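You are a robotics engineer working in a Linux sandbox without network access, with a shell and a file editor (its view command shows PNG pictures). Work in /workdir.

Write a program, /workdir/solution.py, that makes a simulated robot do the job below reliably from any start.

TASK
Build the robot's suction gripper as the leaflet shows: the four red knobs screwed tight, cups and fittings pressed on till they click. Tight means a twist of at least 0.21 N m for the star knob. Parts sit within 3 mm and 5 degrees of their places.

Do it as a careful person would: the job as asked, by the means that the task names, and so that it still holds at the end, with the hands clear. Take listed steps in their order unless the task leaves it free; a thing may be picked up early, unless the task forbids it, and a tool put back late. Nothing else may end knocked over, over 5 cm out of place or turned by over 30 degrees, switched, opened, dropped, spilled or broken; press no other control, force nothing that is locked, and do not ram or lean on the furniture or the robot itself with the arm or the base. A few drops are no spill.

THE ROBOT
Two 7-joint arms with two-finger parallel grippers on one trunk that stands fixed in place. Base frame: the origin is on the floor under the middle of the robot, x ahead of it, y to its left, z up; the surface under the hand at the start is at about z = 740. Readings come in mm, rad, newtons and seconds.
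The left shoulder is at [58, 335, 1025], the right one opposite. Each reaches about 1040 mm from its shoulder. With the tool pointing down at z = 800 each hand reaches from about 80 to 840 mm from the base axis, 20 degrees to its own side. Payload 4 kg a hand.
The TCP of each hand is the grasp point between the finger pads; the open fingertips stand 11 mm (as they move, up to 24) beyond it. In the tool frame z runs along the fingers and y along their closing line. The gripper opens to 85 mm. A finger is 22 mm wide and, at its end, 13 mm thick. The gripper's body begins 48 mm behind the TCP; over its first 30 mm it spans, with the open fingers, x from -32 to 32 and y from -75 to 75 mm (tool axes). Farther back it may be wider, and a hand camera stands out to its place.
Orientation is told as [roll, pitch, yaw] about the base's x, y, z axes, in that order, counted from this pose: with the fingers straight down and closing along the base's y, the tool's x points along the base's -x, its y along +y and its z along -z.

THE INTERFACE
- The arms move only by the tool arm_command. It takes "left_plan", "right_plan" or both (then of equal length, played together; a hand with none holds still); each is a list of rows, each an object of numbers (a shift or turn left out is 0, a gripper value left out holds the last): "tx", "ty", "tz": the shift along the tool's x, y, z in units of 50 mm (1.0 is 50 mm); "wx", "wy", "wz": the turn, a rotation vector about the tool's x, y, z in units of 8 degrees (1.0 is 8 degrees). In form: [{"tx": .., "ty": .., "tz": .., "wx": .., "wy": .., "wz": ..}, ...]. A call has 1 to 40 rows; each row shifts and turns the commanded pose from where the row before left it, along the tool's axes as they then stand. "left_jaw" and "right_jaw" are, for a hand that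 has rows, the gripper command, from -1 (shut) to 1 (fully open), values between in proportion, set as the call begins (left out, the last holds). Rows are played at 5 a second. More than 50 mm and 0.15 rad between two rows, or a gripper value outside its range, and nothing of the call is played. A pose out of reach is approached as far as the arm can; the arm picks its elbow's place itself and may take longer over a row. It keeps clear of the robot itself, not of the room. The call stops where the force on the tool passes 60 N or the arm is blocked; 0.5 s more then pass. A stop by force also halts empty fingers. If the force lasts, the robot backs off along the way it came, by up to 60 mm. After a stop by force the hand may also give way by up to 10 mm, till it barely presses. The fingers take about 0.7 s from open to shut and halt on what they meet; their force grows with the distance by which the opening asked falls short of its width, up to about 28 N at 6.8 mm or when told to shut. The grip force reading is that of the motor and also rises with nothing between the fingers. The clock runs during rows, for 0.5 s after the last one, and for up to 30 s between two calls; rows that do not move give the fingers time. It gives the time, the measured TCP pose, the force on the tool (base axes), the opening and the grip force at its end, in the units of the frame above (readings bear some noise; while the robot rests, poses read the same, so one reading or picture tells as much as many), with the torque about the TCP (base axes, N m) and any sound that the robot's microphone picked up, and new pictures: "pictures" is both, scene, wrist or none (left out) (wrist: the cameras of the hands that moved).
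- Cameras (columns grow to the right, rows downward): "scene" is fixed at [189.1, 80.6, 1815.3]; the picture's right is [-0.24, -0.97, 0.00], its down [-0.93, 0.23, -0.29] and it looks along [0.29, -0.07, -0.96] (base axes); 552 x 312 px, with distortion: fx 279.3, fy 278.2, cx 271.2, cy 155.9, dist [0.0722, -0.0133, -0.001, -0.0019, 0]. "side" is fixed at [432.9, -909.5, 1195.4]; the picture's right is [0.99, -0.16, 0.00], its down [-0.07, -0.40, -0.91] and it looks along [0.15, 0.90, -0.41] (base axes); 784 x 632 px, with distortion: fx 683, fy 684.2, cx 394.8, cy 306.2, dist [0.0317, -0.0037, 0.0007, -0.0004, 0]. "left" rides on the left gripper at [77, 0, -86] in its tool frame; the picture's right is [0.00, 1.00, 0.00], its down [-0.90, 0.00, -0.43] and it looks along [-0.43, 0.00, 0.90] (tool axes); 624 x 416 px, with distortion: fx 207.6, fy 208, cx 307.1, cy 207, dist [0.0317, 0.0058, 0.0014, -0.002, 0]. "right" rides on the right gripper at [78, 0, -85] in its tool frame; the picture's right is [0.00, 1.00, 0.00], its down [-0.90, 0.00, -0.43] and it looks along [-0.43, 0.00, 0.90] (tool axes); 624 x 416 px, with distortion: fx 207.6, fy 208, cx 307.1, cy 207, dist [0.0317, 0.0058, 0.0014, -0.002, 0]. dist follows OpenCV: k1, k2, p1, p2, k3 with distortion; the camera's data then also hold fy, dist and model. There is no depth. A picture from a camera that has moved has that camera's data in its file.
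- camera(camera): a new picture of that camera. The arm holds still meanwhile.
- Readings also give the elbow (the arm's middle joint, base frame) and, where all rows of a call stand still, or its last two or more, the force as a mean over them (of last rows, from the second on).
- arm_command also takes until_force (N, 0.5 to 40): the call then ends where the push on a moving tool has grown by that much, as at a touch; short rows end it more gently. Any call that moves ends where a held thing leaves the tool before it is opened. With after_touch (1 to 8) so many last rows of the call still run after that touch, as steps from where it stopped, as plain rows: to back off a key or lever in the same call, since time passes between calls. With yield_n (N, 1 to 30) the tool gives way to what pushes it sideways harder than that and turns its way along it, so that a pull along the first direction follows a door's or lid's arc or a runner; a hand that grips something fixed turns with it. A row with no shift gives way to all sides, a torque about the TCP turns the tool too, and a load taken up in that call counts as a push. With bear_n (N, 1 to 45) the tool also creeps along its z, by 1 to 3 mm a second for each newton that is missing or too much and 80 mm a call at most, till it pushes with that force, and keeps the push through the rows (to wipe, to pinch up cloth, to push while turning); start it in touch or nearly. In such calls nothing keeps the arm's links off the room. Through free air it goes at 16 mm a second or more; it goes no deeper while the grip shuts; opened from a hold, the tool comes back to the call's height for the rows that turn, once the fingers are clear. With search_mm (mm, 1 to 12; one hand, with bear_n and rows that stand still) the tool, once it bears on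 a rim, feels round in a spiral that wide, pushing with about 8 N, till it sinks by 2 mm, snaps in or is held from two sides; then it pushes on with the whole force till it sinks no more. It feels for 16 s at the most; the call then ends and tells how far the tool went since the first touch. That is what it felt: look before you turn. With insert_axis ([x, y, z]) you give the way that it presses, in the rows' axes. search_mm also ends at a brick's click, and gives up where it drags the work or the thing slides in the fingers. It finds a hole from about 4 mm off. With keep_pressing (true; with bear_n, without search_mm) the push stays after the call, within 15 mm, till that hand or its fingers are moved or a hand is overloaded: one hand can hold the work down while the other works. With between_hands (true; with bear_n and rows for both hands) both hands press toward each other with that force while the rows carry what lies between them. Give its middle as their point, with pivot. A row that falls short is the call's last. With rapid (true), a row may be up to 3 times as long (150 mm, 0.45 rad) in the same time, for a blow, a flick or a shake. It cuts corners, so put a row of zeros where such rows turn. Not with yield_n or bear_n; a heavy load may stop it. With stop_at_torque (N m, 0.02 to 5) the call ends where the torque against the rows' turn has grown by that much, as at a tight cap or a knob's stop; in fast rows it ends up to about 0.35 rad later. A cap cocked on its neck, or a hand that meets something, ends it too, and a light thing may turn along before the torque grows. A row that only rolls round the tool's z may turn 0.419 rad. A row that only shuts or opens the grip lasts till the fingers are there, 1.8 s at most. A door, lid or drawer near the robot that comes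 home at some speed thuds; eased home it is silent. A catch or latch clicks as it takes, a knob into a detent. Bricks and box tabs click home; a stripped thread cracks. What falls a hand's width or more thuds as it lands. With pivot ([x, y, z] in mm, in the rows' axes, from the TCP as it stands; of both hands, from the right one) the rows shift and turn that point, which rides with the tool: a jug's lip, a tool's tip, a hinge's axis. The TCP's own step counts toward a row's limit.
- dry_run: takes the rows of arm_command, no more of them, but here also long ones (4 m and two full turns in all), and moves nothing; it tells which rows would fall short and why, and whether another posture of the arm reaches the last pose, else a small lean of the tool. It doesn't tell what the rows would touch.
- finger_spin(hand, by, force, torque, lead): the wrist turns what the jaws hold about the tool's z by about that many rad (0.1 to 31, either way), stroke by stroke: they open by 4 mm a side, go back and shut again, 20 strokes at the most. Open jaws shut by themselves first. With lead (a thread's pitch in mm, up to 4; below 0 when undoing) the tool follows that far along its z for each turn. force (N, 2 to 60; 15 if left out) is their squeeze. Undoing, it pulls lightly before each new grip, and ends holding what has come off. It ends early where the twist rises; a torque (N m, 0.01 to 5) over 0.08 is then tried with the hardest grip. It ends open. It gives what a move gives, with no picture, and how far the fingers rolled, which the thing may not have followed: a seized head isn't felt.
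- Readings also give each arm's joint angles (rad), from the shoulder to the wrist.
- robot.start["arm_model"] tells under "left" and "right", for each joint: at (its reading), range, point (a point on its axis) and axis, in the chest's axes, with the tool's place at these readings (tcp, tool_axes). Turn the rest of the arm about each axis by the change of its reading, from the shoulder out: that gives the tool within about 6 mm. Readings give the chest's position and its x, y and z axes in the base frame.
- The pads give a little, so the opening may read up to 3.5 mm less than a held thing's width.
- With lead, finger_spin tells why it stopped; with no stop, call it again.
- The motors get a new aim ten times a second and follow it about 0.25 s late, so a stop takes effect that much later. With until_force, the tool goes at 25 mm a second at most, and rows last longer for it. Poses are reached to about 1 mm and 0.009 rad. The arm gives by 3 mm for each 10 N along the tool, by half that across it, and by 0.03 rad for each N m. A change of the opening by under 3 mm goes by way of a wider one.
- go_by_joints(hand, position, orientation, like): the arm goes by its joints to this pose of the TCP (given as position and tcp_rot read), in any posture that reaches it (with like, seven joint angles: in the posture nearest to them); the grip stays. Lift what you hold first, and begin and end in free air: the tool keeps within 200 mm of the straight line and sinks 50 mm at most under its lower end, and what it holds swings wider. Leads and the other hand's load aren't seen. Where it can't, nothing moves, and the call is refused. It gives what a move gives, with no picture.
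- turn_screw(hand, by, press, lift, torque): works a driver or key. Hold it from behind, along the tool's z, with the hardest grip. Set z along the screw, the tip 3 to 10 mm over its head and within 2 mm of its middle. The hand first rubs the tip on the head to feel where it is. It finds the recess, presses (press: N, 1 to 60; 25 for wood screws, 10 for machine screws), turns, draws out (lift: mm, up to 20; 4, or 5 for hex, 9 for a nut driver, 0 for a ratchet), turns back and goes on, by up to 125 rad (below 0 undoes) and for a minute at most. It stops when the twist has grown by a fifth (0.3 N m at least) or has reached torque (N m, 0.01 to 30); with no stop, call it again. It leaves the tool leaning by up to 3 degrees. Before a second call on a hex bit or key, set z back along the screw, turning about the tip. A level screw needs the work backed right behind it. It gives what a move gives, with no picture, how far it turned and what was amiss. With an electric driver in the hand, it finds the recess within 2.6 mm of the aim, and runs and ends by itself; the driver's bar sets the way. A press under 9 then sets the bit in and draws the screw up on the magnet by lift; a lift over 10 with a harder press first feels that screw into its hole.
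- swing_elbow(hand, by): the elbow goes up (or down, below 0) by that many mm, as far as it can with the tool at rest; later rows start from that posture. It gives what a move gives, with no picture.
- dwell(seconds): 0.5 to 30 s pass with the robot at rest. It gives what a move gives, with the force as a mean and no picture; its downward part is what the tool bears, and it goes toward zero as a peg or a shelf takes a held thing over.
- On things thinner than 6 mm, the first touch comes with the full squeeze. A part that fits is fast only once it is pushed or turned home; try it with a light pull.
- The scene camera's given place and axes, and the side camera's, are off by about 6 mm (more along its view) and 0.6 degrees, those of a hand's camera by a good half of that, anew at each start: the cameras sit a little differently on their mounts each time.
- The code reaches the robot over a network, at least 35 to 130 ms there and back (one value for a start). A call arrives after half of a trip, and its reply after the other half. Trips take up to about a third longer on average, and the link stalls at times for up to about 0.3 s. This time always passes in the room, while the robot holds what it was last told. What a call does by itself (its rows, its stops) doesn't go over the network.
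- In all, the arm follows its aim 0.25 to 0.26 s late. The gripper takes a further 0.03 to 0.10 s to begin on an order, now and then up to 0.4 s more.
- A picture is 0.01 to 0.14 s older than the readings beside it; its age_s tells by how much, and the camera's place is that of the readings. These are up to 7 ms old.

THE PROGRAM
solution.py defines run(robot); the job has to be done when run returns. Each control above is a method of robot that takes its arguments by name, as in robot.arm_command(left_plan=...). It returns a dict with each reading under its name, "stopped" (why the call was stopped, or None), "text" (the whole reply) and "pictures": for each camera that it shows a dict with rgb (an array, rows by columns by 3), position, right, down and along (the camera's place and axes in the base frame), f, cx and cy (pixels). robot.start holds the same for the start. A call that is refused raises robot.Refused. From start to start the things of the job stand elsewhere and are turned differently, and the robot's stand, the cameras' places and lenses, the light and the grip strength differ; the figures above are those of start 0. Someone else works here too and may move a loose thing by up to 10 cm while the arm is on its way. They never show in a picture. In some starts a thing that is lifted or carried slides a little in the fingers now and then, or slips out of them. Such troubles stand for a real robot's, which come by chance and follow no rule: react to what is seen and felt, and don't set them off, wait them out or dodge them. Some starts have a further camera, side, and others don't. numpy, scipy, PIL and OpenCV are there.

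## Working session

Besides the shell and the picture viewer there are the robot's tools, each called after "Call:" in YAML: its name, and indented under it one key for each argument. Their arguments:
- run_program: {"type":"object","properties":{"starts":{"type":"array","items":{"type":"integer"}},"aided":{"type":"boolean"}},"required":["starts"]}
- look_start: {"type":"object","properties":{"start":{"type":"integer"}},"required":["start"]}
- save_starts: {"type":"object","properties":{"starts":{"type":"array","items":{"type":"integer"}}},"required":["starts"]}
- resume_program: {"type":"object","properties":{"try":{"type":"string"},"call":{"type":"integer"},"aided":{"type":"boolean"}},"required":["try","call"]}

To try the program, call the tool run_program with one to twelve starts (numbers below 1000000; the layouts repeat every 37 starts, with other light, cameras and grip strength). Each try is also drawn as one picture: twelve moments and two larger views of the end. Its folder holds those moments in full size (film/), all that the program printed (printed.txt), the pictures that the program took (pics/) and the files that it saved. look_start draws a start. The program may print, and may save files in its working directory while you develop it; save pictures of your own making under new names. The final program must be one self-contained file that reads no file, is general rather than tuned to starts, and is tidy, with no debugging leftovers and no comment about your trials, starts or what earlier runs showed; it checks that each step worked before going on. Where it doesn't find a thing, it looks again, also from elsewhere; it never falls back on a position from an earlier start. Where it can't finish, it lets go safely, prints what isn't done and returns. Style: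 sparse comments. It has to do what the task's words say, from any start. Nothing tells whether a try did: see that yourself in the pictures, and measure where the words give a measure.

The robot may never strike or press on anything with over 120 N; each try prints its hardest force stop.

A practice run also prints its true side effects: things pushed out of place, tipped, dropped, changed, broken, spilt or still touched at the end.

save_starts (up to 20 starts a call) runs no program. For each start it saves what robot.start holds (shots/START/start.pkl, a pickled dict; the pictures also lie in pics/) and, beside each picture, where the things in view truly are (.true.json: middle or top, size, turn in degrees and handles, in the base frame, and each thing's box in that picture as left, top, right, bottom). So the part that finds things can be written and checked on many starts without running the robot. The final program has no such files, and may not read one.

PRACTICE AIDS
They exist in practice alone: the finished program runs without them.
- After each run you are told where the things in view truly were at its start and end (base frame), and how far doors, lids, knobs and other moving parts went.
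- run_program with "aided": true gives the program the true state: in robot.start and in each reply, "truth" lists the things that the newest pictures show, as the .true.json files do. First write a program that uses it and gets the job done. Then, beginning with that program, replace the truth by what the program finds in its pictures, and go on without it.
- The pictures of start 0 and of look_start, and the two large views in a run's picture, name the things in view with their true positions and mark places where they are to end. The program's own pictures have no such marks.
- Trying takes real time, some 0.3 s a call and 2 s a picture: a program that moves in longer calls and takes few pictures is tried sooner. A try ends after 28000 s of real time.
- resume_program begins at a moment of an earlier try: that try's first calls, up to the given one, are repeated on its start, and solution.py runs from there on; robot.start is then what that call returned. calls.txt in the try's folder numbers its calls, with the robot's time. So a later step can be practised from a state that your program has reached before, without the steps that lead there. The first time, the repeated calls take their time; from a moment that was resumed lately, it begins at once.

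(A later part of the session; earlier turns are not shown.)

Call:
run_program:
  starts: [259,261,262,276,280,281,288,289,290,292,294,295]

```text
start 259: the program ran to its end; ended at 1282 s after 586 calls; force stops 0; side effects: none; picture: runs/040_start259/film.png
truly, at the start (base frame, mm): gripper boom middle [398.0, 352.0, 755.0], turned 82.0 degrees; gripper boom middle [451.0, 294.0, 755.0], turned -91.0 degrees; gripper boom middle [552.0, 300.0, 755.0], turned -139.0 degrees; gripper boom middle [669.0, 246.0, 755.0], turned -48.0 degrees; star knob middle [459.0, 135.0, 750.0], turned -123.0 degrees; bellows cup middle [510.0, -376.0, 755.0], turned 62.0 degrees; star knob middle [623.0, 20.0, 750.0], turned -128.0 degrees; bellows cup middle [490.0, -166.0, 755.0], turned -5.0 degrees; star knob middle [560.0, 422.0, 750.0], turned -8.0 degrees; bellows cup middle [664.0, -78.0, 755.0], turned -81.0 degrees; star knob middle [639.0, 138.0, 750.0], turned 114.0 degrees; bellows cup middle [586.0, -134.0, 755.0], turned 2.0 degrees; vacuum filter middle [718.0, -282.0, 761.0], turned -155.0 degrees; vacuum ejector middle [405.0, -87.0, 760.0], turned -37.0 degrees; exhaust silencer middle [451.0, -454.0, 759.0], turned 62.0 degrees; panel sensor middle [440.0, -269.0, 763.0], turned -15.0 degrees
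truly, at the end (base frame, mm): gripper boom middle [589.0, -80.0, 815.0], turned -45.0 degrees; gripper boom middle [431.0, 78.0, 815.0], turned 135.0 degrees; gripper boom middle [590.0, 80.0, 815.0], turned 45.0 degrees; gripper boom middle [431.0, -79.0, 815.0], turned -135.0 degrees; star knob middle [457.0, 53.0, 826.0], turned -132.0 degrees; bellows cup middle [403.0, -106.0, 836.0], turned 108.0 degrees; star knob middle [457.0, -53.0, 826.0], turned 78.0 degrees; bellows cup middle [404.0, 106.0, 836.0], turned 25.0 degrees; star knob middle [563.0, -53.0, 826.0], turned -72.0 degrees; bellows cup middle [617.0, 107.0, 836.0], turned -66.0 degrees; star knob middle [563.0, 53.0, 826.0], turned 125.0 degrees; bellows cup middle [617.0, -108.0, 836.0], turned -27.0 degrees; vacuum filter middle [570.0, 0.0, 821.0], turned -110.0 degrees; vacuum ejector middle [510.0, 0.0, 821.0], turned -90.0 degrees; exhaust silencer middle [510.0, -18.0, 851.0], turned 123.0 degrees; panel sensor middle [450.0, 0.0, 824.0], turned 14.0 degrees
the boom is not as it was; trying again.
the boom is not as it was; trying again.
The gripper is built.

start 261: the program ran to its end; ended at 1557 s after 725 calls; force stops 0; side effects: none; picture: runs/040_start261/film.png
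truly, at the start (base frame, mm): gripper boom middle [428.0, 82.0, 755.0], turned -131.0 degrees; gripper boom middle [720.0, 273.0, 755.0], turned 84.0 degrees; gripper boom middle [576.0, 269.0, 755.0], turned -112.0 degrees; gripper boom middle [733.0, 17.0, 755.0], turned 55.0 degrees; star knob middle [641.0, -162.0, 750.0], turned 114.0 degrees; bellows cup middle [737.0, -470.0, 755.0], turned 42.0 degrees; star knob middle [445.0, -29.0, 750.0], turned -90.0 degrees; bellows cup middle [615.0, -484.0, 755.0], turned 158.0 degrees; star knob middle [641.0, 30.0, 750.0], turned 20.0 degrees; bellows cup middle [650.0, -374.0, 755.0], turned 136.0 degrees; star knob middle [455.0, -101.0, 750.0], turned -23.0 degrees; bellows cup middle [742.0, -234.0, 755.0], turned 90.0 degrees; vacuum filter middle [737.0, -355.0, 761.0], turned 98.0 degrees; vacuum ejector middle [465.0, -248.0, 760.0], turned 70.0 degrees; exhaust silencer middle [695.0, -281.0, 759.0], turned -25.0 degrees; panel sensor middle [592.0, -430.0, 763.0], turned -171.0 degrees
truly, at the end (base frame, mm): gripper boom middle [481.0, -180.0, 815.0], turned -135.0 degrees; gripper boom middle [639.0, -21.0, 815.0], turned 45.0 degrees; gripper boom middle [480.0, -21.0, 815.0], turned 136.0 degrees; gripper boom middle [639.0, -179.0, 815.0], turned -44.0 degrees; star knob middle [613.0, -153.0, 826.0], turned 132.0 degrees; bellows cup middle [453.0, -208.0, 836.0], turned 72.0 degrees; star knob middle [507.0, -47.0, 826.0], turned -63.0 degrees; bellows cup middle [452.0, 6.0, 836.0], turned -142.0 degrees; star knob middle [613.0, -47.0, 826.0], turned -19.0 degrees; bellows cup middle [667.0, -206.0, 836.0], turned 152.0 degrees; star knob middle [507.0, -153.0, 826.0], turned -38.0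 degrees; bellows cup middle [666.0, 7.0, 836.0], turned 105.0 degrees; vacuum filter middle [620.0, -100.0, 821.0], turned 160.0 degrees; vacuum ejector middle [560.0, -100.0, 821.0], turned -90.0 degrees; exhaust silencer middle [560.0, -118.0, 851.0], turned 20.0 degrees; panel sensor middle [500.0, -100.0, 824.0], turned -125.0 degrees
the knob is not as it was; trying again.
The gripper is built.

start 262: the program ran to its end; ended at 1242 s after 568 calls; force stops 0; side effects: none; picture: runs/040_start262/film.png
truly, at the start (base frame, mm): gripper boom middle [377.0, 395.0, 755.0], turned 50.0 degrees; gripper boom middle [456.0, 227.0, 755.0], turned -154.0 degrees; gripper boom middle [479.0, 499.0, 755.0], turned 26.0 degrees; gripper boom middle [556.0, 359.0, 755.0], turned 169.0 degrees; star knob middle [628.0, 98.0, 750.0], turned 179.0 degrees; bellows cup middle [457.0, -74.0, 755.0], turned -145.0 degrees; star knob middle [365.0, 193.0, 750.0], turned -103.0 degrees; bellows cup middle [528.0, -246.0, 755.0], turned -136.0 degrees; star knob middle [383.0, 142.0, 750.0], turned -66.0 degrees; bellows cup middle [660.0, -16.0, 755.0], turned 171.0 degrees; star knob middle [628.0, 457.0, 750.0], turned 142.0 degrees; bellows cup middle [670.0, -338.0, 755.0], turned 73.0 degrees; vacuum filter middle [603.0, -299.0, 761.0], turned 47.0 degrees; vacuum ejector middle [467.0, -158.0, 760.0], turned 172.0 degrees; exhaust silencer middle [620.0, -171.0, 759.0], turned -3.0 degrees; panel sensor middle [634.0, -73.0, 763.0], turned 166.0 degrees
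truly, at the end (base frame, mm): gripper boom middle [589.0, -30.0, 815.0], turned -45.0 degrees; gripper boom middle [589.0, 129.0, 815.0], turned 45.0 degrees; gripper boom middle [430.0, -29.0, 815.0], turned -135.0 degrees; gripper boom middle [432.0, 129.0, 815.0], turned 135.0 degrees; star knob middle [457.0, -3.0, 826.0], turned 171.0 degrees; bellows cup middle [617.0, -57.0, 836.0], turned 170.0 degrees; star knob middle [563.0, 103.0, 826.0], turned -93.0 degrees; bellows cup middle [404.0, 157.0, 836.0], turned -91.0 degrees; star knob middle [457.0, 103.0, 826.0], turned -65.0 degrees; bellows cup middle [616.0, 157.0, 836.0], turned 140.0 degrees; star knob middle [563.0, -3.0, 826.0], turned 106.0 degrees; bellows cup middle [403.0, -57.0, 836.0], turned 102.0 degrees; vacuum filter middle [570.0, 50.0, 821.0], turned 92.0 degrees; vacuum ejector middle [510.0, 50.0, 821.0], turned -90.0 degrees; exhaust silencer middle [510.0, 32.0, 851.0], turned 12.0 degrees; panel sensor middle [450.0, 50.0, 824.0], turned -164.0 degrees
The gripper is built.

start 276: the program ran to its end; ended at 1482 s after 656 calls; force stops 0; side effects: none; picture: runs/040_start276/film.png
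truly, at the start (base frame, mm): gripper boom middle [613.0, 317.0, 755.0], turned -47.0 degrees; gripper boom middle [736.0, 326.0, 755.0], turned 3.0 degrees; gripper boom middle [751.0, 460.0, 755.0], turned -79.0 degrees; gripper boom middle [482.0, 323.0, 755.0], turned -168.0 degrees; star knob middle [816.0, 129.0, 750.0], turned 19.0 degrees; bellows cup middle [531.0, -10.0, 755.0], turned 0.0 degrees; star knob middle [483.0, 51.0, 750.0], turned 82.0 degrees; bellows cup middle [682.0, 93.0, 755.0], turned 101.0 degrees; star knob middle [782.0, 58.0, 750.0], turned 75.0 degrees; bellows cup middle [595.0, -276.0, 755.0], turned -143.0 degrees; star knob middle [586.0, 218.0, 750.0], turned 119.0 degrees; bellows cup middle [580.0, -145.0, 755.0], turned -120.0 degrees; vacuum filter middle [485.0, -178.0, 761.0], turned 147.0 degrees; vacuum ejector middle [705.0, -270.0, 760.0], turned 143.0 degrees; exhaust silencer middle [472.0, -263.0, 759.0], turned 156.0 degrees; panel sensor middle [803.0, -220.0, 763.0], turned 99.0 degrees
truly, at the end (base frame, mm): gripper boom middle [690.0, -30.0, 815.0], turned -45.0 degrees; gripper boom middle [689.0, 129.0, 815.0], turned 45.0 degrees; gripper boom middle [532.0, 129.0, 815.0], turned 135.0 degrees; gripper boom middle [531.0, -30.0, 815.0], turned -135.0 degrees; star knob middle [557.0, 103.0, 826.0], turned 9.0 degrees; bellows cup middle [504.0, 156.0, 836.0], turned 106.0 degrees; star knob middle [663.0, -3.0, 826.0], turned 142.0 degrees; bellows cup middle [503.0, -58.0, 836.0], turned 39.0 degrees; star knob middle [557.0, -3.0, 826.0], turned 82.0 degrees; bellows cup middle [717.0, -57.0, 836.0], turned -8.0 degrees; star knob middle [663.0, 103.0, 826.0], turned 127.0 degrees; bellows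 cup middle [716.0, 156.0, 836.0], turned -105.0 degrees; vacuum filter middle [670.0, 50.0, 821.0], turned 147.0 degrees; vacuum ejector middle [610.0, 50.0, 821.0], turned -90.0 degrees; exhaust silencer middle [610.0, 32.0, 851.0], turned -171.0 degrees; panel sensor middle [550.0, 50.0, 824.0], turned -22.0 degrees
The gripper is built.

start 280: the program ran to its end; ended at 1628 s after 732 calls; force stops 0; side effects: none; picture: runs/040_start280/film.png
truly, at the start (base frame, mm): gripper boom middle [522.0, 350.0, 755.0], turned 131.0 degrees; gripper boom middle [597.0, 474.0, 755.0], turned -155.0 degrees; gripper boom middle [775.0, 77.0, 755.0], turned 79.0 degrees; gripper boom middle [672.0, 234.0, 755.0], turned -78.0 degrees; star knob middle [770.0, 233.0, 750.0], turned -61.0 degrees; bellows cup middle [703.0, 8.0, 755.0], turned 82.0 degrees; star knob middle [547.0, 245.0, 750.0], turned 170.0 degrees; bellows cup middle [668.0, -394.0, 755.0], turned 151.0 degrees; star knob middle [780.0, -67.0, 750.0], turned -66.0 degrees; bellows cup middle [537.0, -56.0, 755.0], turned 162.0 degrees; star knob middle [706.0, 108.0, 750.0], turned 112.0 degrees; bellows cup middle [634.0, -145.0, 755.0], turned -30.0 degrees; vacuum filter middle [518.0, -267.0, 761.0], turned -127.0 degrees; vacuum ejector middle [458.0, -134.0, 760.0], turned 74.0 degrees; exhaust silencer middle [479.0, -22.0, 759.0], turned -108.0 degrees; panel sensor middle [584.0, -243.0, 763.0], turned 61.0 degrees
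truly, at the end (base frame, mm): gripper boom middle [531.0, 78.0, 815.0], turned 135.0 degrees; gripper boom middle [530.0, -80.0, 815.0], turned -135.0 degrees; gripper boom middle [689.0, -79.0, 815.0], turned -44.0 degrees; gripper boom middle [689.0, 79.0, 815.0], turned 45.0 degrees; star knob middle [663.0, 53.0, 826.0], turned -59.0 degrees; bellows cup middle [503.0, -107.0, 836.0], turned 89.0 degrees; star knob middle [557.0, 53.0, 826.0], turned 143.0 degrees; bellows cup middle [717.0, -106.0, 836.0], turned -180.0 degrees; star knob middle [557.0, -53.0, 826.0], turned -50.0 degrees; bellows cup middle [503.0, 106.0, 836.0], turned -152.0 degrees; star knob middle [663.0, -53.0, 826.0], turned -2.0 degrees; bellows cup middle [717.0, 106.0, 836.0], turned 29.0 degrees; vacuum filter middle [670.0, 0.0, 821.0], turned -82.0 degrees; vacuum ejector middle [610.0, 0.0, 821.0], turned -90.0 degrees; exhaust silencer middle [610.0, -18.0, 851.0], turned -140.0 degrees; panel sensor middle [550.0, 0.0, 824.0], turned 91.0 degrees
the knob is not as it was; trying again.
the cup was not gripped; trying again.
The gripper is built.

start 281: the program ran to its end; ended at 1458 s after 684 calls; force stops 0; side effects: none; picture: runs/040_start281/film.png
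truly, at the start (base frame, mm): gripper boom middle [378.0, 66.0, 755.0], turned 133.0 degrees; gripper boom middle [414.0, 222.0, 755.0], turned -115.0 degrees; gripper boom middle [760.0, 300.0, 755.0], turned -147.0 degrees; gripper boom middle [430.0, 479.0, 755.0], turned -128.0 degrees; star knob middle [533.0, 455.0, 750.0], turned 2.0 degrees; bellows cup middle [346.0, -122.0, 755.0], turned -55.0 degrees; star knob middle [591.0, -3.0, 750.0], turned -91.0 degrees; bellows cup middle [727.0, -210.0, 755.0], turned 27.0 degrees; star knob middle [678.0, -27.0, 750.0], turned -91.0 degrees; bellows cup middle [454.0, -84.0, 755.0], turned -91.0 degrees; star knob middle [727.0, 48.0, 750.0], turned 104.0 degrees; bellows cup middle [445.0, -377.0, 755.0], turned 65.0 degrees; vacuum filter middle [723.0, -73.0, 761.0], turned -87.0 degrees; vacuum ejector middle [447.0, -272.0, 760.0], turned -146.0 degrees; exhaust silencer middle [591.0, -150.0, 759.0], turned -91.0 degrees; panel sensor middle [683.0, -344.0, 763.0], turned 105.0 degrees
truly, at the end (base frame, mm): gripper boom middle [432.0, -79.0, 815.0], turned -135.0 degrees; gripper boom middle [589.0, -79.0, 815.0], turned -45.0 degrees; gripper boom middle [589.0, 79.0, 815.0], turned 45.0 degrees; gripper boom middle [431.0, 78.0, 815.0], turned 135.0 degrees; star knob middle [563.0, -53.0, 826.0], turned -66.0 degrees; bellows cup middle [617.0, -106.0, 836.0], turned -70.0 degrees; star knob middle [457.0, -53.0, 826.0], turned -36.0 degrees; bellows cup middle [616.0, 106.0, 836.0], turned 57.0 degrees; star knob middle [563.0, 53.0, 826.0], turned -102.0 degrees; bellows cup middle [404.0, -107.0, 836.0], turned -76.0 degrees; star knob middle [457.0, 53.0, 826.0], turned 111.0 degrees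; bellows cup middle [404.0, 106.0, 836.0], turned 125.0 degrees; vacuum filter middle [570.0, 0.0, 821.0], turned -57.0 degrees; vacuum ejector middle [510.0, 0.0, 821.0], turned -90.0 degrees; exhaust silencer middle [510.0, -18.0, 851.0], turned -118.0 degrees; panel sensor middle [450.0, 0.0, 824.0], turned 150.0 degrees
the boom was not gripped; trying again.
the silencer is not as it was; trying again.
the silencer is not as it was; trying again.
the silencer is not as it was; trying again.
The gripper is built.

start 288: the program ran to its end; ended at 1929 s after 953 calls; force stops 0; side effects: none; picture: runs/040_start288/film.png
truly, at the start (base frame, mm): gripper boom middle [276.0, 152.0, 755.0], turned -50.0 degrees; gripper boom middle [418.0, 341.0, 755.0], turned -79.0 degrees; gripper boom middle [571.0, 287.0, 755.0], turned 90.0 degrees; gripper boom middle [543.0, 93.0, 755.0], turned -17.0 degrees; star knob middle [343.0, 435.0, 750.0], turned 75.0 degrees; bellows cup middle [431.0, -221.0, 755.0], turned 47.0 degrees; star knob middle [420.0, 126.0, 750.0], turned 118.0 degrees; bellows cup middle [362.0, -137.0, 755.0], turned 23.0 degrees; star knob middle [582.0, -37.0, 750.0], turned 25.0 degrees; bellows cup middle [273.0, -18.0, 755.0], turned -49.0 degrees; star knob middle [500.0, 407.0, 750.0], turned 119.0 degrees; bellows cup middle [260.0, -130.0, 755.0], turned -145.0 degrees; vacuum filter middle [448.0, -122.0, 761.0], turned 179.0 degrees; vacuum ejector middle [335.0, -336.0, 760.0], turned 77.0 degrees; exhaust silencer middle [272.0, -192.0, 759.0], turned 174.0 degrees; panel sensor middle [341.0, -81.0, 763.0], turned -82.0 degrees
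truly, at the end (base frame, mm): gripper boom middle [489.0, -79.0, 815.0], turned -45.0 degrees; gripper boom middle [331.0, 80.0, 815.0], turned 135.0 degrees; gripper boom middle [489.0, 79.0, 815.0], turned 45.0 degrees; gripper boom middle [332.0, -79.0, 815.0], turned -135.0 degrees; star knob middle [357.0, 53.0, 826.0], turned -11.0 degrees; bellows cup middle [517.0, -107.0, 836.0], turned 62.0 degrees; star knob middle [463.0, 53.0, 826.0], turned 168.0 degrees; bellows cup middle [303.0, 107.0, 836.0], turned 54.0 degrees; star knob middle [463.0, -53.0, 826.0], turned 29.0 degrees; bellows cup middle [516.0, 106.0, 836.0], turned -64.0 degrees; star knob middle [357.0, -53.0, 826.0], turned 31.0 degrees; bellows cup middle [304.0, -107.0, 836.0], turned 61.0 degrees; vacuum filter middle [470.0, 0.0, 821.0], turned -136.0 degrees; vacuum ejector middle [410.0, 0.0, 821.0], turned -89.0 degrees; exhaust silencer middle [410.0, -18.0, 851.0], turned -169.0 degrees; panel sensor middle [350.0, 0.0, 824.0], turned 124.0 degrees
the sensor is not as it was; trying again.
the sensor slipped out of the fingers; trying again.
the sensor slipped out of the fingers; trying again.
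the boom slipped out of the fingers; trying again.
the boom slipped out of the fingers; trying again.
the boom slid in the fingers; trying again.
the knob slipped out of the fingers; trying again.
the knob is not as it was; trying again.
the cup did not click; trying again.
the cup slipped out of the fingers.
The gripper is built.

start 289: the program ran to its end; ended at 1254 s after 569 calls; force stops 0; side effects: none; picture: runs/040_start289/film.png
truly, at the start (base frame, mm): gripper boom middle [514.0, 154.0, 755.0], turned -167.0 degrees; gripper boom middle [823.0, 392.0, 755.0], turned -118.0 degrees; gripper boom middle [784.0, 247.0, 755.0], turned -88.0 degrees; gripper boom middle [687.0, 247.0, 755.0], turned -97.0 degrees; star knob middle [508.0, 25.0, 750.0], turned 158.0 degrees; bellows cup middle [565.0, -157.0, 755.0], turned -58.0 degrees; star knob middle [632.0, 404.0, 750.0], turned 7.0 degrees; bellows cup middle [632.0, -281.0, 755.0], turned 105.0 degrees; star knob middle [445.0, 12.0, 750.0], turned -30.0 degrees; bellows cup middle [786.0, -31.0, 755.0], turned -157.0 degrees; star knob middle [619.0, 227.0, 750.0], turned -104.0 degrees; bellows cup middle [646.0, -175.0, 755.0], turned -53.0 degrees; vacuum filter middle [766.0, -267.0, 761.0], turned -86.0 degrees; vacuum ejector middle [495.0, -447.0, 760.0], turned -55.0 degrees; exhaust silencer middle [518.0, -353.0, 759.0], turned -46.0 degrees; panel sensor middle [642.0, -415.0, 763.0], turned 149.0 degrees
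truly, at the end (base frame, mm): gripper boom middle [689.0, -79.0, 815.0], turned -45.0 degrees; gripper boom middle [531.0, 78.0, 815.0], turned 135.0 degrees; gripper boom middle [531.0, -79.0, 815.0], turned -135.0 degrees; gripper boom middle [689.0, 79.0, 815.0], turned 45.0 degrees; star knob middle [557.0, -53.0, 826.0], turned 170.0 degrees; bellows cup middle [504.0, 106.0, 836.0], turned -87.0 degrees; star knob middle [557.0, 53.0, 826.0], turned -5.0 degrees; bellows cup middle [504.0, -107.0, 836.0], turned 120.0 degrees; star knob middle [663.0, -53.0, 826.0], turned -68.0 degrees; bellows cup middle [716.0, 106.0, 836.0], turned -157.0 degrees; star knob middle [663.0, 53.0, 826.0], turned -107.0 degrees; bellows cup middle [717.0, -106.0, 836.0], turned -54.0 degrees; vacuum filter middle [670.0, 0.0, 821.0], turned -41.0 degrees; vacuum ejector middle [610.0, 0.0, 821.0], turned -90.0 degrees; exhaust silencer middle [610.0, -18.0, 851.0], turned -1.0 degrees; panel sensor middle [550.0, 0.0, 824.0], turned -167.0 degrees
The gripper is built.

start 290: the program ran to its end; ended at 1234 s after 543 calls; force stops 0; side effects: none; picture: runs/040_start290/film.png
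truly, at the start (base frame, mm): gripper boom middle [575.0, 325.0, 755.0], turned -97.0 degrees; gripper boom middle [714.0, 149.0, 755.0], turned -79.0 degrees; gripper boom middle [663.0, 416.0, 755.0], turned -31.0 degrees; gripper boom middle [746.0, 299.0, 755.0], turned -35.0 degrees; star knob middle [459.0, -89.0, 750.0], turned 115.0 degrees; bellows cup middle [625.0, -167.0, 755.0], turned -146.0 degrees; star knob middle [442.0, 89.0, 750.0], turned 58.0 degrees; bellows cup middle [670.0, -308.0, 755.0], turned -148.0 degrees; star knob middle [491.0, 210.0, 750.0], turned -19.0 degrees; bellows cup middle [768.0, -104.0, 755.0], turned -34.0 degrees; star knob middle [443.0, 23.0, 750.0], turned 146.0 degrees; bellows cup middle [668.0, -413.0, 755.0], turned 130.0 degrees; vacuum filter middle [587.0, -253.0, 761.0], turned 162.0 degrees; vacuum ejector middle [698.0, -153.0, 760.0], turned 91.0 degrees; exhaust silencer middle [573.0, -402.0, 759.0], turned -45.0 degrees; panel sensor middle [488.0, -298.0, 763.0], turned -93.0 degrees
truly, at the end (base frame, mm): gripper boom middle [531.0, 79.0, 815.0], turned 135.0 degrees; gripper boom middle [689.0, 80.0, 815.0], turned 46.0 degrees; gripper boom middle [531.0, -80.0, 815.0], turned -135.0 degrees; gripper boom middle [690.0, -80.0, 815.0], turned -45.0 degrees; star knob middle [663.0, -53.0, 826.0], turned 80.0 degrees; bellows cup middle [717.0, 108.0, 836.0], turned -131.0 degrees; star knob middle [557.0, 53.0, 826.0], turned 17.0 degrees; bellows cup middle [504.0, 106.0, 836.0], turned -104.0 degrees; star knob middle [557.0, -53.0, 826.0], turned -52.0 degrees; bellows cup middle [718.0, -107.0, 836.0], turned -19.0 degrees; star knob middle [663.0, 53.0, 826.0], turned -172.0 degrees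; bellows cup middle [503.0, -107.0, 836.0], turned 159.0 degrees; vacuum filter middle [670.0, 0.0, 821.0], turned 161.0 degrees; vacuum ejector middle [610.0, 0.0, 821.0], turned -90.0 degrees; exhaust silencer middle [610.0, -18.0, 851.0], turned 0.0 degrees; panel sensor middle [550.0, 0.0, 824.0], turned -63.0 degrees
the filter is not as it was; trying again.
The gripper is built.

start 292: the program ran to its end; ended at 1438 s after 974 calls; force stops 0; side effects: none; picture: runs/040_start292/film.png
truly, at the start (base frame, mm): gripper boom middle [669.0, -195.0, 755.0], turned -101.0 degrees; gripper boom middle [823.0, -110.0, 755.0], turned -38.0 degrees; gripper boom middle [803.0, -276.0, 755.0], turned -146.0 degrees; gripper boom middle [998.0, -343.0, 755.0], turned 129.0 degrees; star knob middle [658.0, -374.0, 750.0], turned 107.0 degrees; bellows cup middle [487.0, -680.0, 755.0], turned 23.0 degrees; star knob middle [657.0, -570.0, 750.0], turned 142.0 degrees; bellows cup middle [476.0, -358.0, 755.0], turned 101.0 degrees; star knob middle [423.0, -648.0, 750.0], turned 88.0 degrees; bellows cup middle [541.0, -749.0, 755.0], turned 101.0 degrees; star knob middle [557.0, -338.0, 750.0], turned -63.0 degrees; bellows cup middle [496.0, -803.0, 755.0], turned -137.0 degrees; vacuum filter middle [444.0, -556.0, 761.0], turned -57.0 degrees; vacuum ejector middle [444.0, -760.0, 760.0], turned 87.0 degrees; exhaust silencer middle [353.0, -409.0, 759.0], turned 18.0 degrees; panel sensor middle [331.0, -571.0, 763.0], turned -99.0 degrees
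truly, at the end (base frame, mm): gripper boom middle [650.0, -467.0, 815.0], turned 0.0 degrees; gripper boom middle [426.0, -467.0, 815.0], turned -180.0 degrees; gripper boom middle [537.0, -355.0, 815.0], turned 90.0 degrees; gripper boom middle [538.0, -578.0, 815.0], turned -90.0 degrees; star knob middle [612.0, -467.0, 826.0], turned 144.0 degrees; bellows cup middle [538.0, -617.0, 836.0], turned 7.0 degrees; star knob middle [537.0, -542.0, 826.0], turned 143.0 degrees; bellows cup middle [689.0, -467.0, 836.0], turned 146.0 degrees; star knob middle [537.0, -392.0, 826.0], turned 93.0 degrees; bellows cup middle [537.0, -316.0, 836.0], turned 131.0 degrees; star knob middle [462.0, -467.0, 826.0], turned -42.0 degrees; bellows cup middle [387.0, -467.0, 836.0], turned -107.0 degrees; vacuum filter middle [580.0, -509.0, 821.0], turned -58.0 degrees; vacuum ejector middle [537.0, -467.0, 821.0], turned -135.0 degrees; exhaust silencer middle [525.0, -479.0, 851.0], turned 19.0 degrees; panel sensor middle [495.0, -424.0, 824.0], turned -68.0 degrees
the boom is not as it was; trying again.
there is no place to set the boom down; trying again.
there is no place to look from; trying again.
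there is no place to look from; trying again.
there is no place to look from; trying again.
there is no place to look from; trying again.
the boom slid in the fingers; trying again.
the filter slid in the fingers; trying again.
The gripper is built.

start 294: the program ran to its end; ended at 2344 s after 1144 calls; force stops 0; side effects: none; picture: runs/040_start294/film.png
truly, at the start (base frame, mm): gripper boom middle [477.0, -18.0, 755.0], turned 18.0 degrees; gripper boom middle [663.0, 267.0, 755.0], turned 19.0 degrees; gripper boom middle [478.0, 311.0, 755.0], turned 83.0 degrees; gripper boom middle [528.0, 127.0, 755.0], turned -14.0 degrees; star knob middle [512.0, 207.0, 750.0], turned -45.0 degrees; bellows cup middle [740.0, -376.0, 755.0], turned 151.0 degrees; star knob middle [422.0, -278.0, 750.0], turned 95.0 degrees; bellows cup middle [672.0, -288.0, 755.0], turned -50.0 degrees; star knob middle [605.0, 53.0, 750.0], turned 45.0 degrees; bellows cup middle [539.0, -288.0, 755.0], turned -139.0 degrees; star knob middle [665.0, 176.0, 750.0], turned 123.0 degrees; bellows cup middle [637.0, -426.0, 755.0], turned 42.0 degrees; vacuum filter middle [655.0, -58.0, 761.0], turned -83.0 degrees; vacuum ejector middle [464.0, -448.0, 760.0], turned -40.0 degrees; exhaust silencer middle [629.0, -189.0, 759.0], turned 13.0 degrees; panel sensor middle [425.0, -341.0, 763.0], turned 6.0 degrees
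truly, at the end (base frame, mm): gripper boom middle [639.0, -229.0, 815.0], turned -45.0 degrees; gripper boom middle [639.0, -71.0, 815.0], turned 45.0 degrees; gripper boom middle [482.0, -71.0, 815.0], turned 135.0 degrees; gripper boom middle [481.0, -229.0, 815.0], turned -135.0 degrees; star knob middle [507.0, -97.0, 826.0], turned -57.0 degrees; bellows cup middle [667.0, -257.0, 836.0], turned 166.0 degrees; star knob middle [613.0, -203.0, 826.0], turned -172.0 degrees; bellows cup middle [454.0, -257.0, 836.0], turned -35.0 degrees; star knob middle [613.0, -97.0, 826.0], turned 48.0 degrees; bellows cup middle [666.0, -44.0, 836.0], turned 160.0 degrees; star knob middle [507.0, -203.0, 826.0], turned 95.0 degrees; bellows cup middle [454.0, -43.0, 836.0], turned 88.0 degrees; vacuum filter middle [620.0, -150.0, 821.0], turned -56.0 degrees; vacuum ejector middle [560.0, -150.0, 821.0], turned -90.0 degrees; exhaust silencer middle [560.0, -168.0, 851.0], turned 19.0 degrees; panel sensor middle [500.0, -150.0, 824.0], turned 35.0 degrees
the filter is not as it was; trying again.
the boom slipped out of the fingers; trying again.
the boom slipped out of the fingers; trying again.
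the boom slipped out of the fingers; trying again.
the boom slid in the fingers; trying again.
the boom slid in the fingers; trying again.
the ejector slipped out of the fingers; trying again.
the ejector was not gripped; trying again.
the ejector was not gripped; trying again.
the ejector was not gripped; trying again.
the ejector was not gripped; trying again.
the ejector was not gripped; trying again.
the ejector was not gripped; trying again.
the ejector was not gripped; trying again.
the ejector was not gripped; trying again.
the ejector was not gripped; trying again.
The gripper is built.

start 295: the program ran to its end; ended at 1321 s after 604 calls; force stops 0; side effects: none; picture: runs/040_start295/film.png
truly, at the start (base frame, mm): gripper boom middle [555.0, 291.0, 755.0], turned -141.0 degrees; gripper boom middle [430.0, 314.0, 755.0], turned -19.0 degrees; gripper boom middle [719.0, 357.0, 755.0], turned 79.0 degrees; gripper boom middle [508.0, 455.0, 755.0], turned -105.0 degrees; star knob middle [413.0, 204.0, 750.0], turned -129.0 degrees; bellows cup middle [470.0, -24.0, 755.0], turned -180.0 degrees; star knob middle [602.0, 436.0, 750.0], turned -42.0 degrees; bellows cup middle [620.0, 190.0, 755.0], turned 75.0 degrees; star knob middle [687.0, 54.0, 750.0], turned 78.0 degrees; bellows cup middle [486.0, -257.0, 755.0], turned 156.0 degrees; star knob middle [687.0, 155.0, 750.0], turned 142.0 degrees; bellows cup middle [760.0, 142.0, 755.0], turned 110.0 degrees; vacuum filter middle [546.0, -86.0, 761.0], turned 158.0 degrees; vacuum ejector middle [633.0, -84.0, 760.0], turned 92.0 degrees; exhaust silencer middle [525.0, -26.0, 759.0], turned -58.0 degrees; panel sensor middle [555.0, -261.0, 763.0], turned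 -163.0 degrees
truly, at the end (base frame, mm): gripper boom middle [639.0, 179.0, 815.0], turned 45.0 degrees; gripper boom middle [480.0, 20.0, 815.0], turned -135.0 degrees; gripper boom middle [640.0, 21.0, 815.0], turned -44.0 degrees; gripper boom middle [481.0, 179.0, 815.0], turned 135.0 degrees; star knob middle [613.0, 153.0, 826.0], turned -53.0 degrees; bellows cup middle [453.0, -7.0, 836.0], turned -179.0 degrees; star knob middle [613.0, 47.0, 826.0], turned -60.0 degrees; bellows cup middle [454.0, 206.0, 836.0], turned 91.0 degrees; star knob middle [507.0, 47.0, 826.0], turned 82.0 degrees; bellows cup middle [668.0, -7.0, 836.0], turned 172.0 degrees; star knob middle [507.0, 153.0, 826.0], turned 125.0 degrees; bellows cup middle [667.0, 206.0, 836.0], turned -131.0 degrees; vacuum filter middle [620.0, 100.0, 821.0], turned 143.0 degrees; vacuum ejector middle [560.0, 100.0, 821.0], turned -91.0 degrees; exhaust silencer middle [560.0, 82.0, 851.0], turned -16.0 degrees; panel sensor middle [500.0, 100.0, 824.0], turned -133.0 degrees
The gripper is built.
```

```bash
cd /workdir; cmp solution.py final_a.py && echo same; wc solution.py; ls runs | tail -30; ls runs/040_start294; cat runs/040_start294/printed.txt
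```

```text
same
  2055  12618 102800 solution.py
038_start231
038_start232
038_start233
038_start234
038_start235
038_start254
039_start236
039_start237
039_start238
039_start240
039_start241
039_start242
039_start245
039_start246
039_start247
039_start248
039_start249
039_start250
040_start259
040_start261
040_start262
040_start276
040_start280
040_start281
040_start288
040_start289
040_start290
040_start292
040_start294
040_start295
calls.txt
film
film.png
pics
printed.txt
solution.py
the filter is not as it was; trying again.
the boom slipped out of the fingers; trying again.
the boom slipped out of the fingers; trying again.
the boom slipped out of the fingers; trying again.
the boom slid in the fingers; trying again.
the boom slid in the fingers; trying again.
the ejector slipped out of the fingers; trying again.
the ejector was not gripped; trying again.
the ejector was not gripped; trying again.
the ejector was not gripped; trying again.
the ejector was not gripped; trying again.
the ejector was not gripped; trying again.
the ejector was not gripped; trying again.
the ejector was not gripped; trying again.
the ejector was not gripped; trying again.
the ejector was not gripped; trying again.
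The gripper is built.
```

View /workdir/runs/040_start294/film.png

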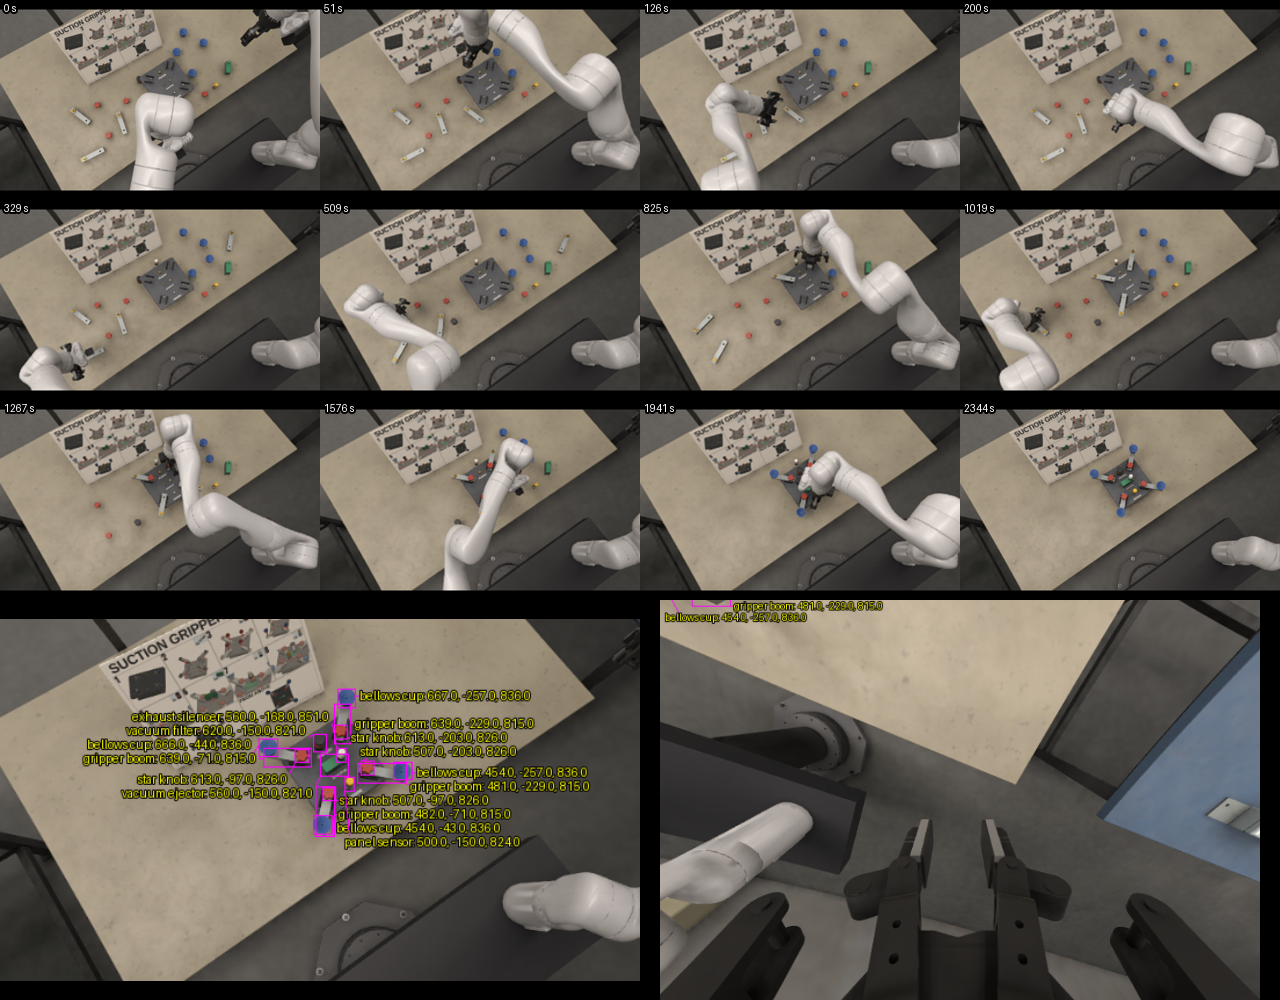

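```bash
cd /workdir; wc -l src/*; cat mk.sh mkfinal.sh; cat src/a_geo.py src/b_*.py
```

```text
    89 src/a_geo.py
   177 src/b_parts.py
   159 src/c_cam.py
   444 src/d_see.py
    70 src/dev.py
   160 src/e_arm.py
   417 src/f_plan.py
   622 src/g_job.py
    16 src/t_boom.py
    39 src/t_drop.py
    25 src/t_foot.py
    22 src/t_pop.py
    34 src/t_sil.py
    43 src/t_sil2.py
     5 src/t_stop.py
    28 src/t_survey.py
  2350 total
cd /workdir/src; cat a_geo.py b_parts.py c_cam.py d_see.py e_arm.py f_plan.py g_job.py dev.py "$@" > ../solution.py; python -m pyflakes ../solution.py 2>/dev/null; python -m py_compile ../solution.py
cd /workdir/src; cat a_geo.py b_parts.py c_cam.py d_see.py e_arm.py f_plan.py g_job.py | grep -v 'debug(' > ../solution.py; python -m pyflakes ../solution.py 2>&1 | head; python -m py_compile ../solution.py; wc ../solution.py
"""Builds the suction gripper: booms, knobs, cups, filter, ejector, silencer, sensor."""
import itertools
from collections import Counter, namedtuple
from operator import itemgetter

import cv2
import numpy as np
from scipy.ndimage import map_coordinates
from scipy.optimize import least_squares, minimize
from scipy.spatial.transform import Rotation

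TABLE = 740.0
UP = np.array([0.0, 0.0, 1.0])
TOOL_DOWN = np.diag([-1.0, 1.0, -1.0])
SCORE = itemgetter(0)


class Trouble(Exception):
    """A step did not work."""


SETBACKS = (Trouble, ValueError)  # also a fit or a search that had nothing to work on


# ---------------------------------------------------------------- geometry

def turn(vector):
    return Rotation.from_rotvec(vector).as_matrix()


def turn_z(angle):
    return turn(UP * angle)


def turn_vector(matrix):
    return Rotation.from_matrix(matrix).as_rotvec()


def frame(position=(0, 0, 0), axes=np.eye(3)):
    pose = np.eye(4)
    pose[:3, :3], pose[:3, 3] = axes, position
    return pose


def shifted(pose, shift):
    return frame(pose[:3, 3] + shift, pose[:3, :3])


def at_height(pose, z):
    return frame((*pose[:2, 3], z), pose[:3, :3])


def inverse(pose):
    return frame(-pose[:3, :3].T @ pose[:3, 3], pose[:3, :3].T)


def apply(pose, points):
    return np.asarray(points, float) @ pose[:3, :3].T + pose[:3, 3]


def heading(angle):
    return np.array([np.cos(angle), np.sin(angle), 0.0])


def bearing(vector):
    return np.arctan2(vector[..., 1], vector[..., 0])


def wrap(angle):
    return (angle + np.pi) % (2 * np.pi) - np.pi


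def length(vector):
    return np.linalg.norm(vector, axis=-1)


def tool_axes(yaw, lean=(0, 0, 0)):
    return turn(lean) @ turn_z(yaw) @ TOOL_DOWN


def yaw_of(axes):
    return np.arctan2(-axes[..., 1, 0] - axes[..., 0, 1], axes[..., 1, 1] - axes[..., 0, 0])


def yaw_and_lean(axes):
    lean = np.cross(-UP, axes[:, 2])
    return yaw_of(axes), lean * np.arccos(np.clip(-axes[2, 2], -1, 1)) / (length(lean) + 1e-12)


# ---------------------------------------------------------------- shapes

class Solid:
    """An upright prism with rounded corners, between heights low and high of its frame."""

    def __init__(self, colour, low, high, half_x, half_y=None, corner=0.0, x=0.0, y=0.0, yaw=0.0, taper=1.0):
        if half_y is None:
            half_y = corner = half_x
        self.colour, self.corner = colour, corner * max(taper, 1)
        self.pose = frame((x, y, (low + high) / 2), turn_z(yaw))
        self.half = np.array([half_x * max(taper, 1), half_y * max(taper, 1), (high - low) / 2])
        angles = (np.arange(20) + 0.5) * np.pi / 10 if corner else (np.arange(4) + 0.5) * np.pi / 2
        ring = np.stack([np.cos(angles), np.sin(angles), 0 * angles], 1)
        ring = ring * corner + np.sign(ring) * [half_x - corner, half_y - corner, 0]
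        self.corners = apply(self.pose, np.vstack([ring - UP * self.half[2], ring * taper + UP * self.half[2]]))

    def distance(self, points, place):
        pose = place @ self.pose
        q = abs((points - pose[:3, 3]) @ pose[:3, :3]) - self.half + [self.corner, self.corner, 0]
        x, y, z = q[..., 0], q[..., 1], q[..., 2]
        flat = np.hypot(np.maximum(x, 0), np.maximum(y, 0)) + np.minimum(np.maximum(x, y), 0) - self.corner
        return np.hypot(np.maximum(flat, 0), np.maximum(z, 0)) + np.minimum(np.maximum(flat, z), 0)


SHAPES = {
    "boom": [Solid("grey", 0, 16, 55, 11), Solid("dark", 16, 16.1, 3.5, x=-37), Solid("dark", -0.1, 0, 3.5, x=-37),
             Solid("brass", 16, 21, 7.5, x=38), Solid("brass", 21, 31, 4, x=38)],
    "knob": [Solid("red", 0, 7.5, 7.5), Solid("red", 7.5, 20, 11.5)]
            + [Solid("red", 7.5, 20, 14, 4, 4, yaw=k * np.pi / 3) for k in range(3)],
    "cup": [Solid("blue", 0, 12, 9), Solid("blue", 12, 18, 10, taper=1.7), Solid("blue", 18, 22, 17, taper=0.8),
            Solid("blue", 22, 30, 13.6, taper=1.47)],
    "filter": [Solid("glossy", 0, 14, 14), Solid("orange", 14, 35, 13), Solid("glossy", 35, 42, 13.7)],
    "ejector": [Solid("grey", 0, 10, 30, 12), Solid("green", 10, 31, 30, 12), Solid("brass", 31, 41, 3, x=18)],
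    "silencer": [Solid("dark", 0, 13, 7.7), Solid("white", 13, 38, 8)],
    "sensor": [Solid("steel", 0, 15, 10.5), Solid("steel", 15, 32, 9), Solid("yellow", 32, 47, 9)],
}

PLATE_HALF, PLATE_UNDER, PLATE_TOP = 95.0, 48.0, 60.0
PLATE_LEVEL = TABLE + PLATE_TOP
TABLE_NEAR, TABLE_FAR, TABLE_SIDE = -210.0, 540.0, 650.0
DIAGONALS = np.radians([45, -45, 135, -135])
STUD_RADIUS, STUD_TOP = 75.0, 84.0

HUB_FOOT = ([Solid("dark", 0, 8, 60, 73), Solid("orange", 8, PLATE_UNDER, 44)]
            + [Solid("dark", 8, 13, 6, x=x, y=y) for x in (-48, 48) for y in (-61, 61)])
PLATE = Solid("slate", PLATE_UNDER, PLATE_TOP, PLATE_HALF, PLATE_HALF, 11)
HUB_TOP = ([PLATE, Solid("brass", PLATE_TOP, 71, 6, x=60), Solid("steel", PLATE_TOP, 70, 4.5, x=-60),
            Solid("brass", PLATE_TOP, 69, 5, 23, 5)]
           + [Solid("dark", PLATE_TOP, 66, 20, 18, 0, *heading(a)[:2] * 84, yaw=a) for a in DIAGONALS]
           + [Solid("steel", PLATE_TOP, STUD_TOP, 3, 3, 3, *heading(a)[:2] * STUD_RADIUS) for a in DIAGONALS])
LEAFLET_HALF = 213.0
LEAFLET_BOARD = Solid("white", -6, 315, 6, LEAFLET_HALF + 12)
LEAFLET_STAND = Solid("white", 0, 240, 45, LEAFLET_HALF + 8, x=45)
LEAFLET_FOOT = Solid("white", 0, 8, 100, LEAFLET_HALF + 8, x=98)

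COUNTS = {"boom": 4, "knob": 4, "cup": 4, "filter": 1, "ejector": 1, "silencer": 1, "sensor": 1}
ROUND, OBLONG = ("cup", "filter", "silencer", "sensor"), ("boom", "ejector")
KEY_COLOUR = {"knob": "red", "cup": "blue", "ejector": "green", "boom": "pale", "filter": "orange",
              "sensor": "yellow", "silencer": "white"}

# The ways a part can lie when it is not upright, as turns about its x and y in degrees.
SPILLS = {
    "boom": [(90, 0), (-90, 0), (180, -9), (0, 90), (0, -90), *itertools.product((0, 90, 180, -90), (38, -38))],
    "knob": [(180, 0), (90, 0), (50, 0)],
    "cup": [(180, 0), (60, 0), (90, 0)],
    "filter": [(90, 0), (180, 0)],
    "ejector": [(90, 0), (-90, 0), (0, 90), (0, -90), (180, -12)],
    "silencer": [(90, 0), (180, 0)],
    "sensor": [(92.5, 0), (180, 0)],
}


def skin(kind):
    """Points along the edges of a part."""
    points = []
    for solid in SHAPES[kind] if kind != "knob" else [SHAPES[kind][0], Solid("red", 7.5, 20, 14)]:
        for ring in np.split(solid.corners, 2):
            for a, b in zip(ring, np.roll(ring, 1, 0)):
                points += list(np.linspace(a, b, int(length(b - a) / 6) + 1, endpoint=False))
    return np.array(points)


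SKINS = {kind: skin(kind) for kind in SHAPES}
MIDDLES = {kind: UP * SKINS[kind][:, 2].max() * (0.3 if kind == "boom" else 0.5) for kind in SHAPES}


def resting(kind, axes, x, y, level=TABLE):
    """The pose of a part with these axes whose middle is over (x, y) and which lies at this level."""
    middle = axes @ MIDDLES[kind]
    return frame((x - middle[0], y - middle[1], level - (SKINS[kind] @ axes[2]).min()), axes)


class Part:
    def __init__(self, kind, pose, sureness=0.0):
        self.kind, self.pose, self.sureness = kind, pose, sureness
        self.mounted, self.examined, self.failures, self.moves = False, True, 0, 0
        self.meant_for = None

    @property
    def middle(self):
        return apply(self.pose, MIDDLES[self.kind])

    @property
    def level(self):
        """The height of what it lies on: the table, the plate or something on the plate."""
        lowest = apply(self.pose, SKINS[self.kind])[:, 2].min()
        return lowest if lowest > PLATE_LEVEL + 8 else PLATE_LEVEL if self.middle[2] > PLATE_LEVEL else TABLE

    @property
    def daring(self):
        """How much of the usual clearance is given up once attempts on this part have failed."""
        return 0.75 * np.clip(self.failures - 1, 0, 4)

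    @property
    def upright(self):
        return self.pose[2, 2] > 0.97

    def bodies(self):
        return [(solid, self.pose) for solid in SHAPES[self.kind]]


def fingertip(opening):
    """How far the fingertips stand beyond the TCP."""
    return np.sqrt(57.5 ** 2 - (opening / 2 - 5.7) ** 2) - 33.1


def hand_pieces(opening):
    """One half of the hand as groups of balls (x, y, z, radius) in the tool's frame."""
    tip, y = fingertip(opening), opening / 2
    pad = [(x, y + d, tip - s, 0) for x in (-11, 11) for d in (0, 7) for s in np.arange(0, 39, 4.0)]
    pad += [(x, y + d, tip, 0) for x in (-5.5, 0, 5.5) for d in (0, 7)]
    pad += [(0, y + 3.5, tip - s, 3.5) for s in (8, 16, 24, 32)]
    back = [(k * (7 + s / 7.5), y + 10 + s * 0.49, tip - s, 0) for k in (-1, 0, 1) for s in np.linspace(6, 45, 9)]
    back += [(k * 7, y + d, tip - 49, 6.5) for k in (-1, 1) for d in (8, 17, 26)]
    link = [(k * 14, (y + 7.5) * (1 - f) + 13.2 * f, (tip - 44.5) * (1 - f) - 77.5 * f, 6)
            for k in (-1, 1) for f in np.linspace(0, 1, 9)]
    outer = [(k * 7, 69 - 6 * f, -41 - 47 * f, 7) for k in (-1, 1) for f in np.linspace(0, 1, 6)]
    palm = [(0, 10, -67, 19), (0, 13, -85, 29)]
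    rest = [(84, 8, -99, 22), (55, 0, -115, 10), (60, 25, -152, 22)]
    rest += [(-55, y, -z, 0) for y in (0, 18) for z in (84, 103, 122)]
    rest += [(0, 0, -z, 39) for z in (112, 140, 165, 190)] + [(0, 0, -z, 48) for z in (230, 270, 310)]
    return [np.array(piece, float) for piece in (pad, back, link, outer, palm, rest)]


def hand_balls(opening):
    half = np.vstack(hand_pieces(opening))
    return np.vstack([half, half[half[:, 1] > 0] * [1, -1, 1, 1]])


def distances(points, bodies, radii=0.0, cap=20.0):
    """How far each ball is from the nearest body, up to cap."""
    points = np.asarray(points, np.float32)
    radii = np.broadcast_to(radii, len(points))
    least = np.full(len(points), cap)
    low, high = (points - (radii[:, None] + cap)).T.copy(), (points + (radii[:, None] + cap)).T.copy()
    box_low, box_high = low.min(1, initial=np.inf), high.max(1, initial=-np.inf)
    for solid, place in bodies:
        corners = apply(place, solid.corners)
        a, b = corners.min(0), corners.max(0)
        if (a < box_high).all() and (b > box_low).all():
            over = (low[0] < b[0]) & (high[0] > a[0]) & (low[1] < b[1]) & (high[1] > a[1])
            near = np.flatnonzero(over & (low[2] < b[2]))
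            least[near] = np.minimum(least[near], solid.distance(points[near], place) - radii[near])
    return least


def gaps(poses, balls, bodies, cap=20.0, floor=TABLE):
    """For each pose, the least distance of the balls that ride on it from the bodies and the table."""
    poses = np.reshape(poses, (-1, 4, 4))
    points = (balls[:, :3] @ poses[:, :3, :3].transpose(0, 2, 1) + poses[:, None, :3, 3]).reshape(-1, 3)
    radii = np.tile(balls[:, 3], len(poses))
    least = np.minimum(distances(points, bodies, radii, cap), points[:, 2] - radii - floor)
    return least.reshape(len(poses), len(balls)).min(1)


def part_balls(kind, pose=np.eye(4)):
    return np.pad(apply(pose, SKINS[kind]), ((0, 0), (0, 1)))
```

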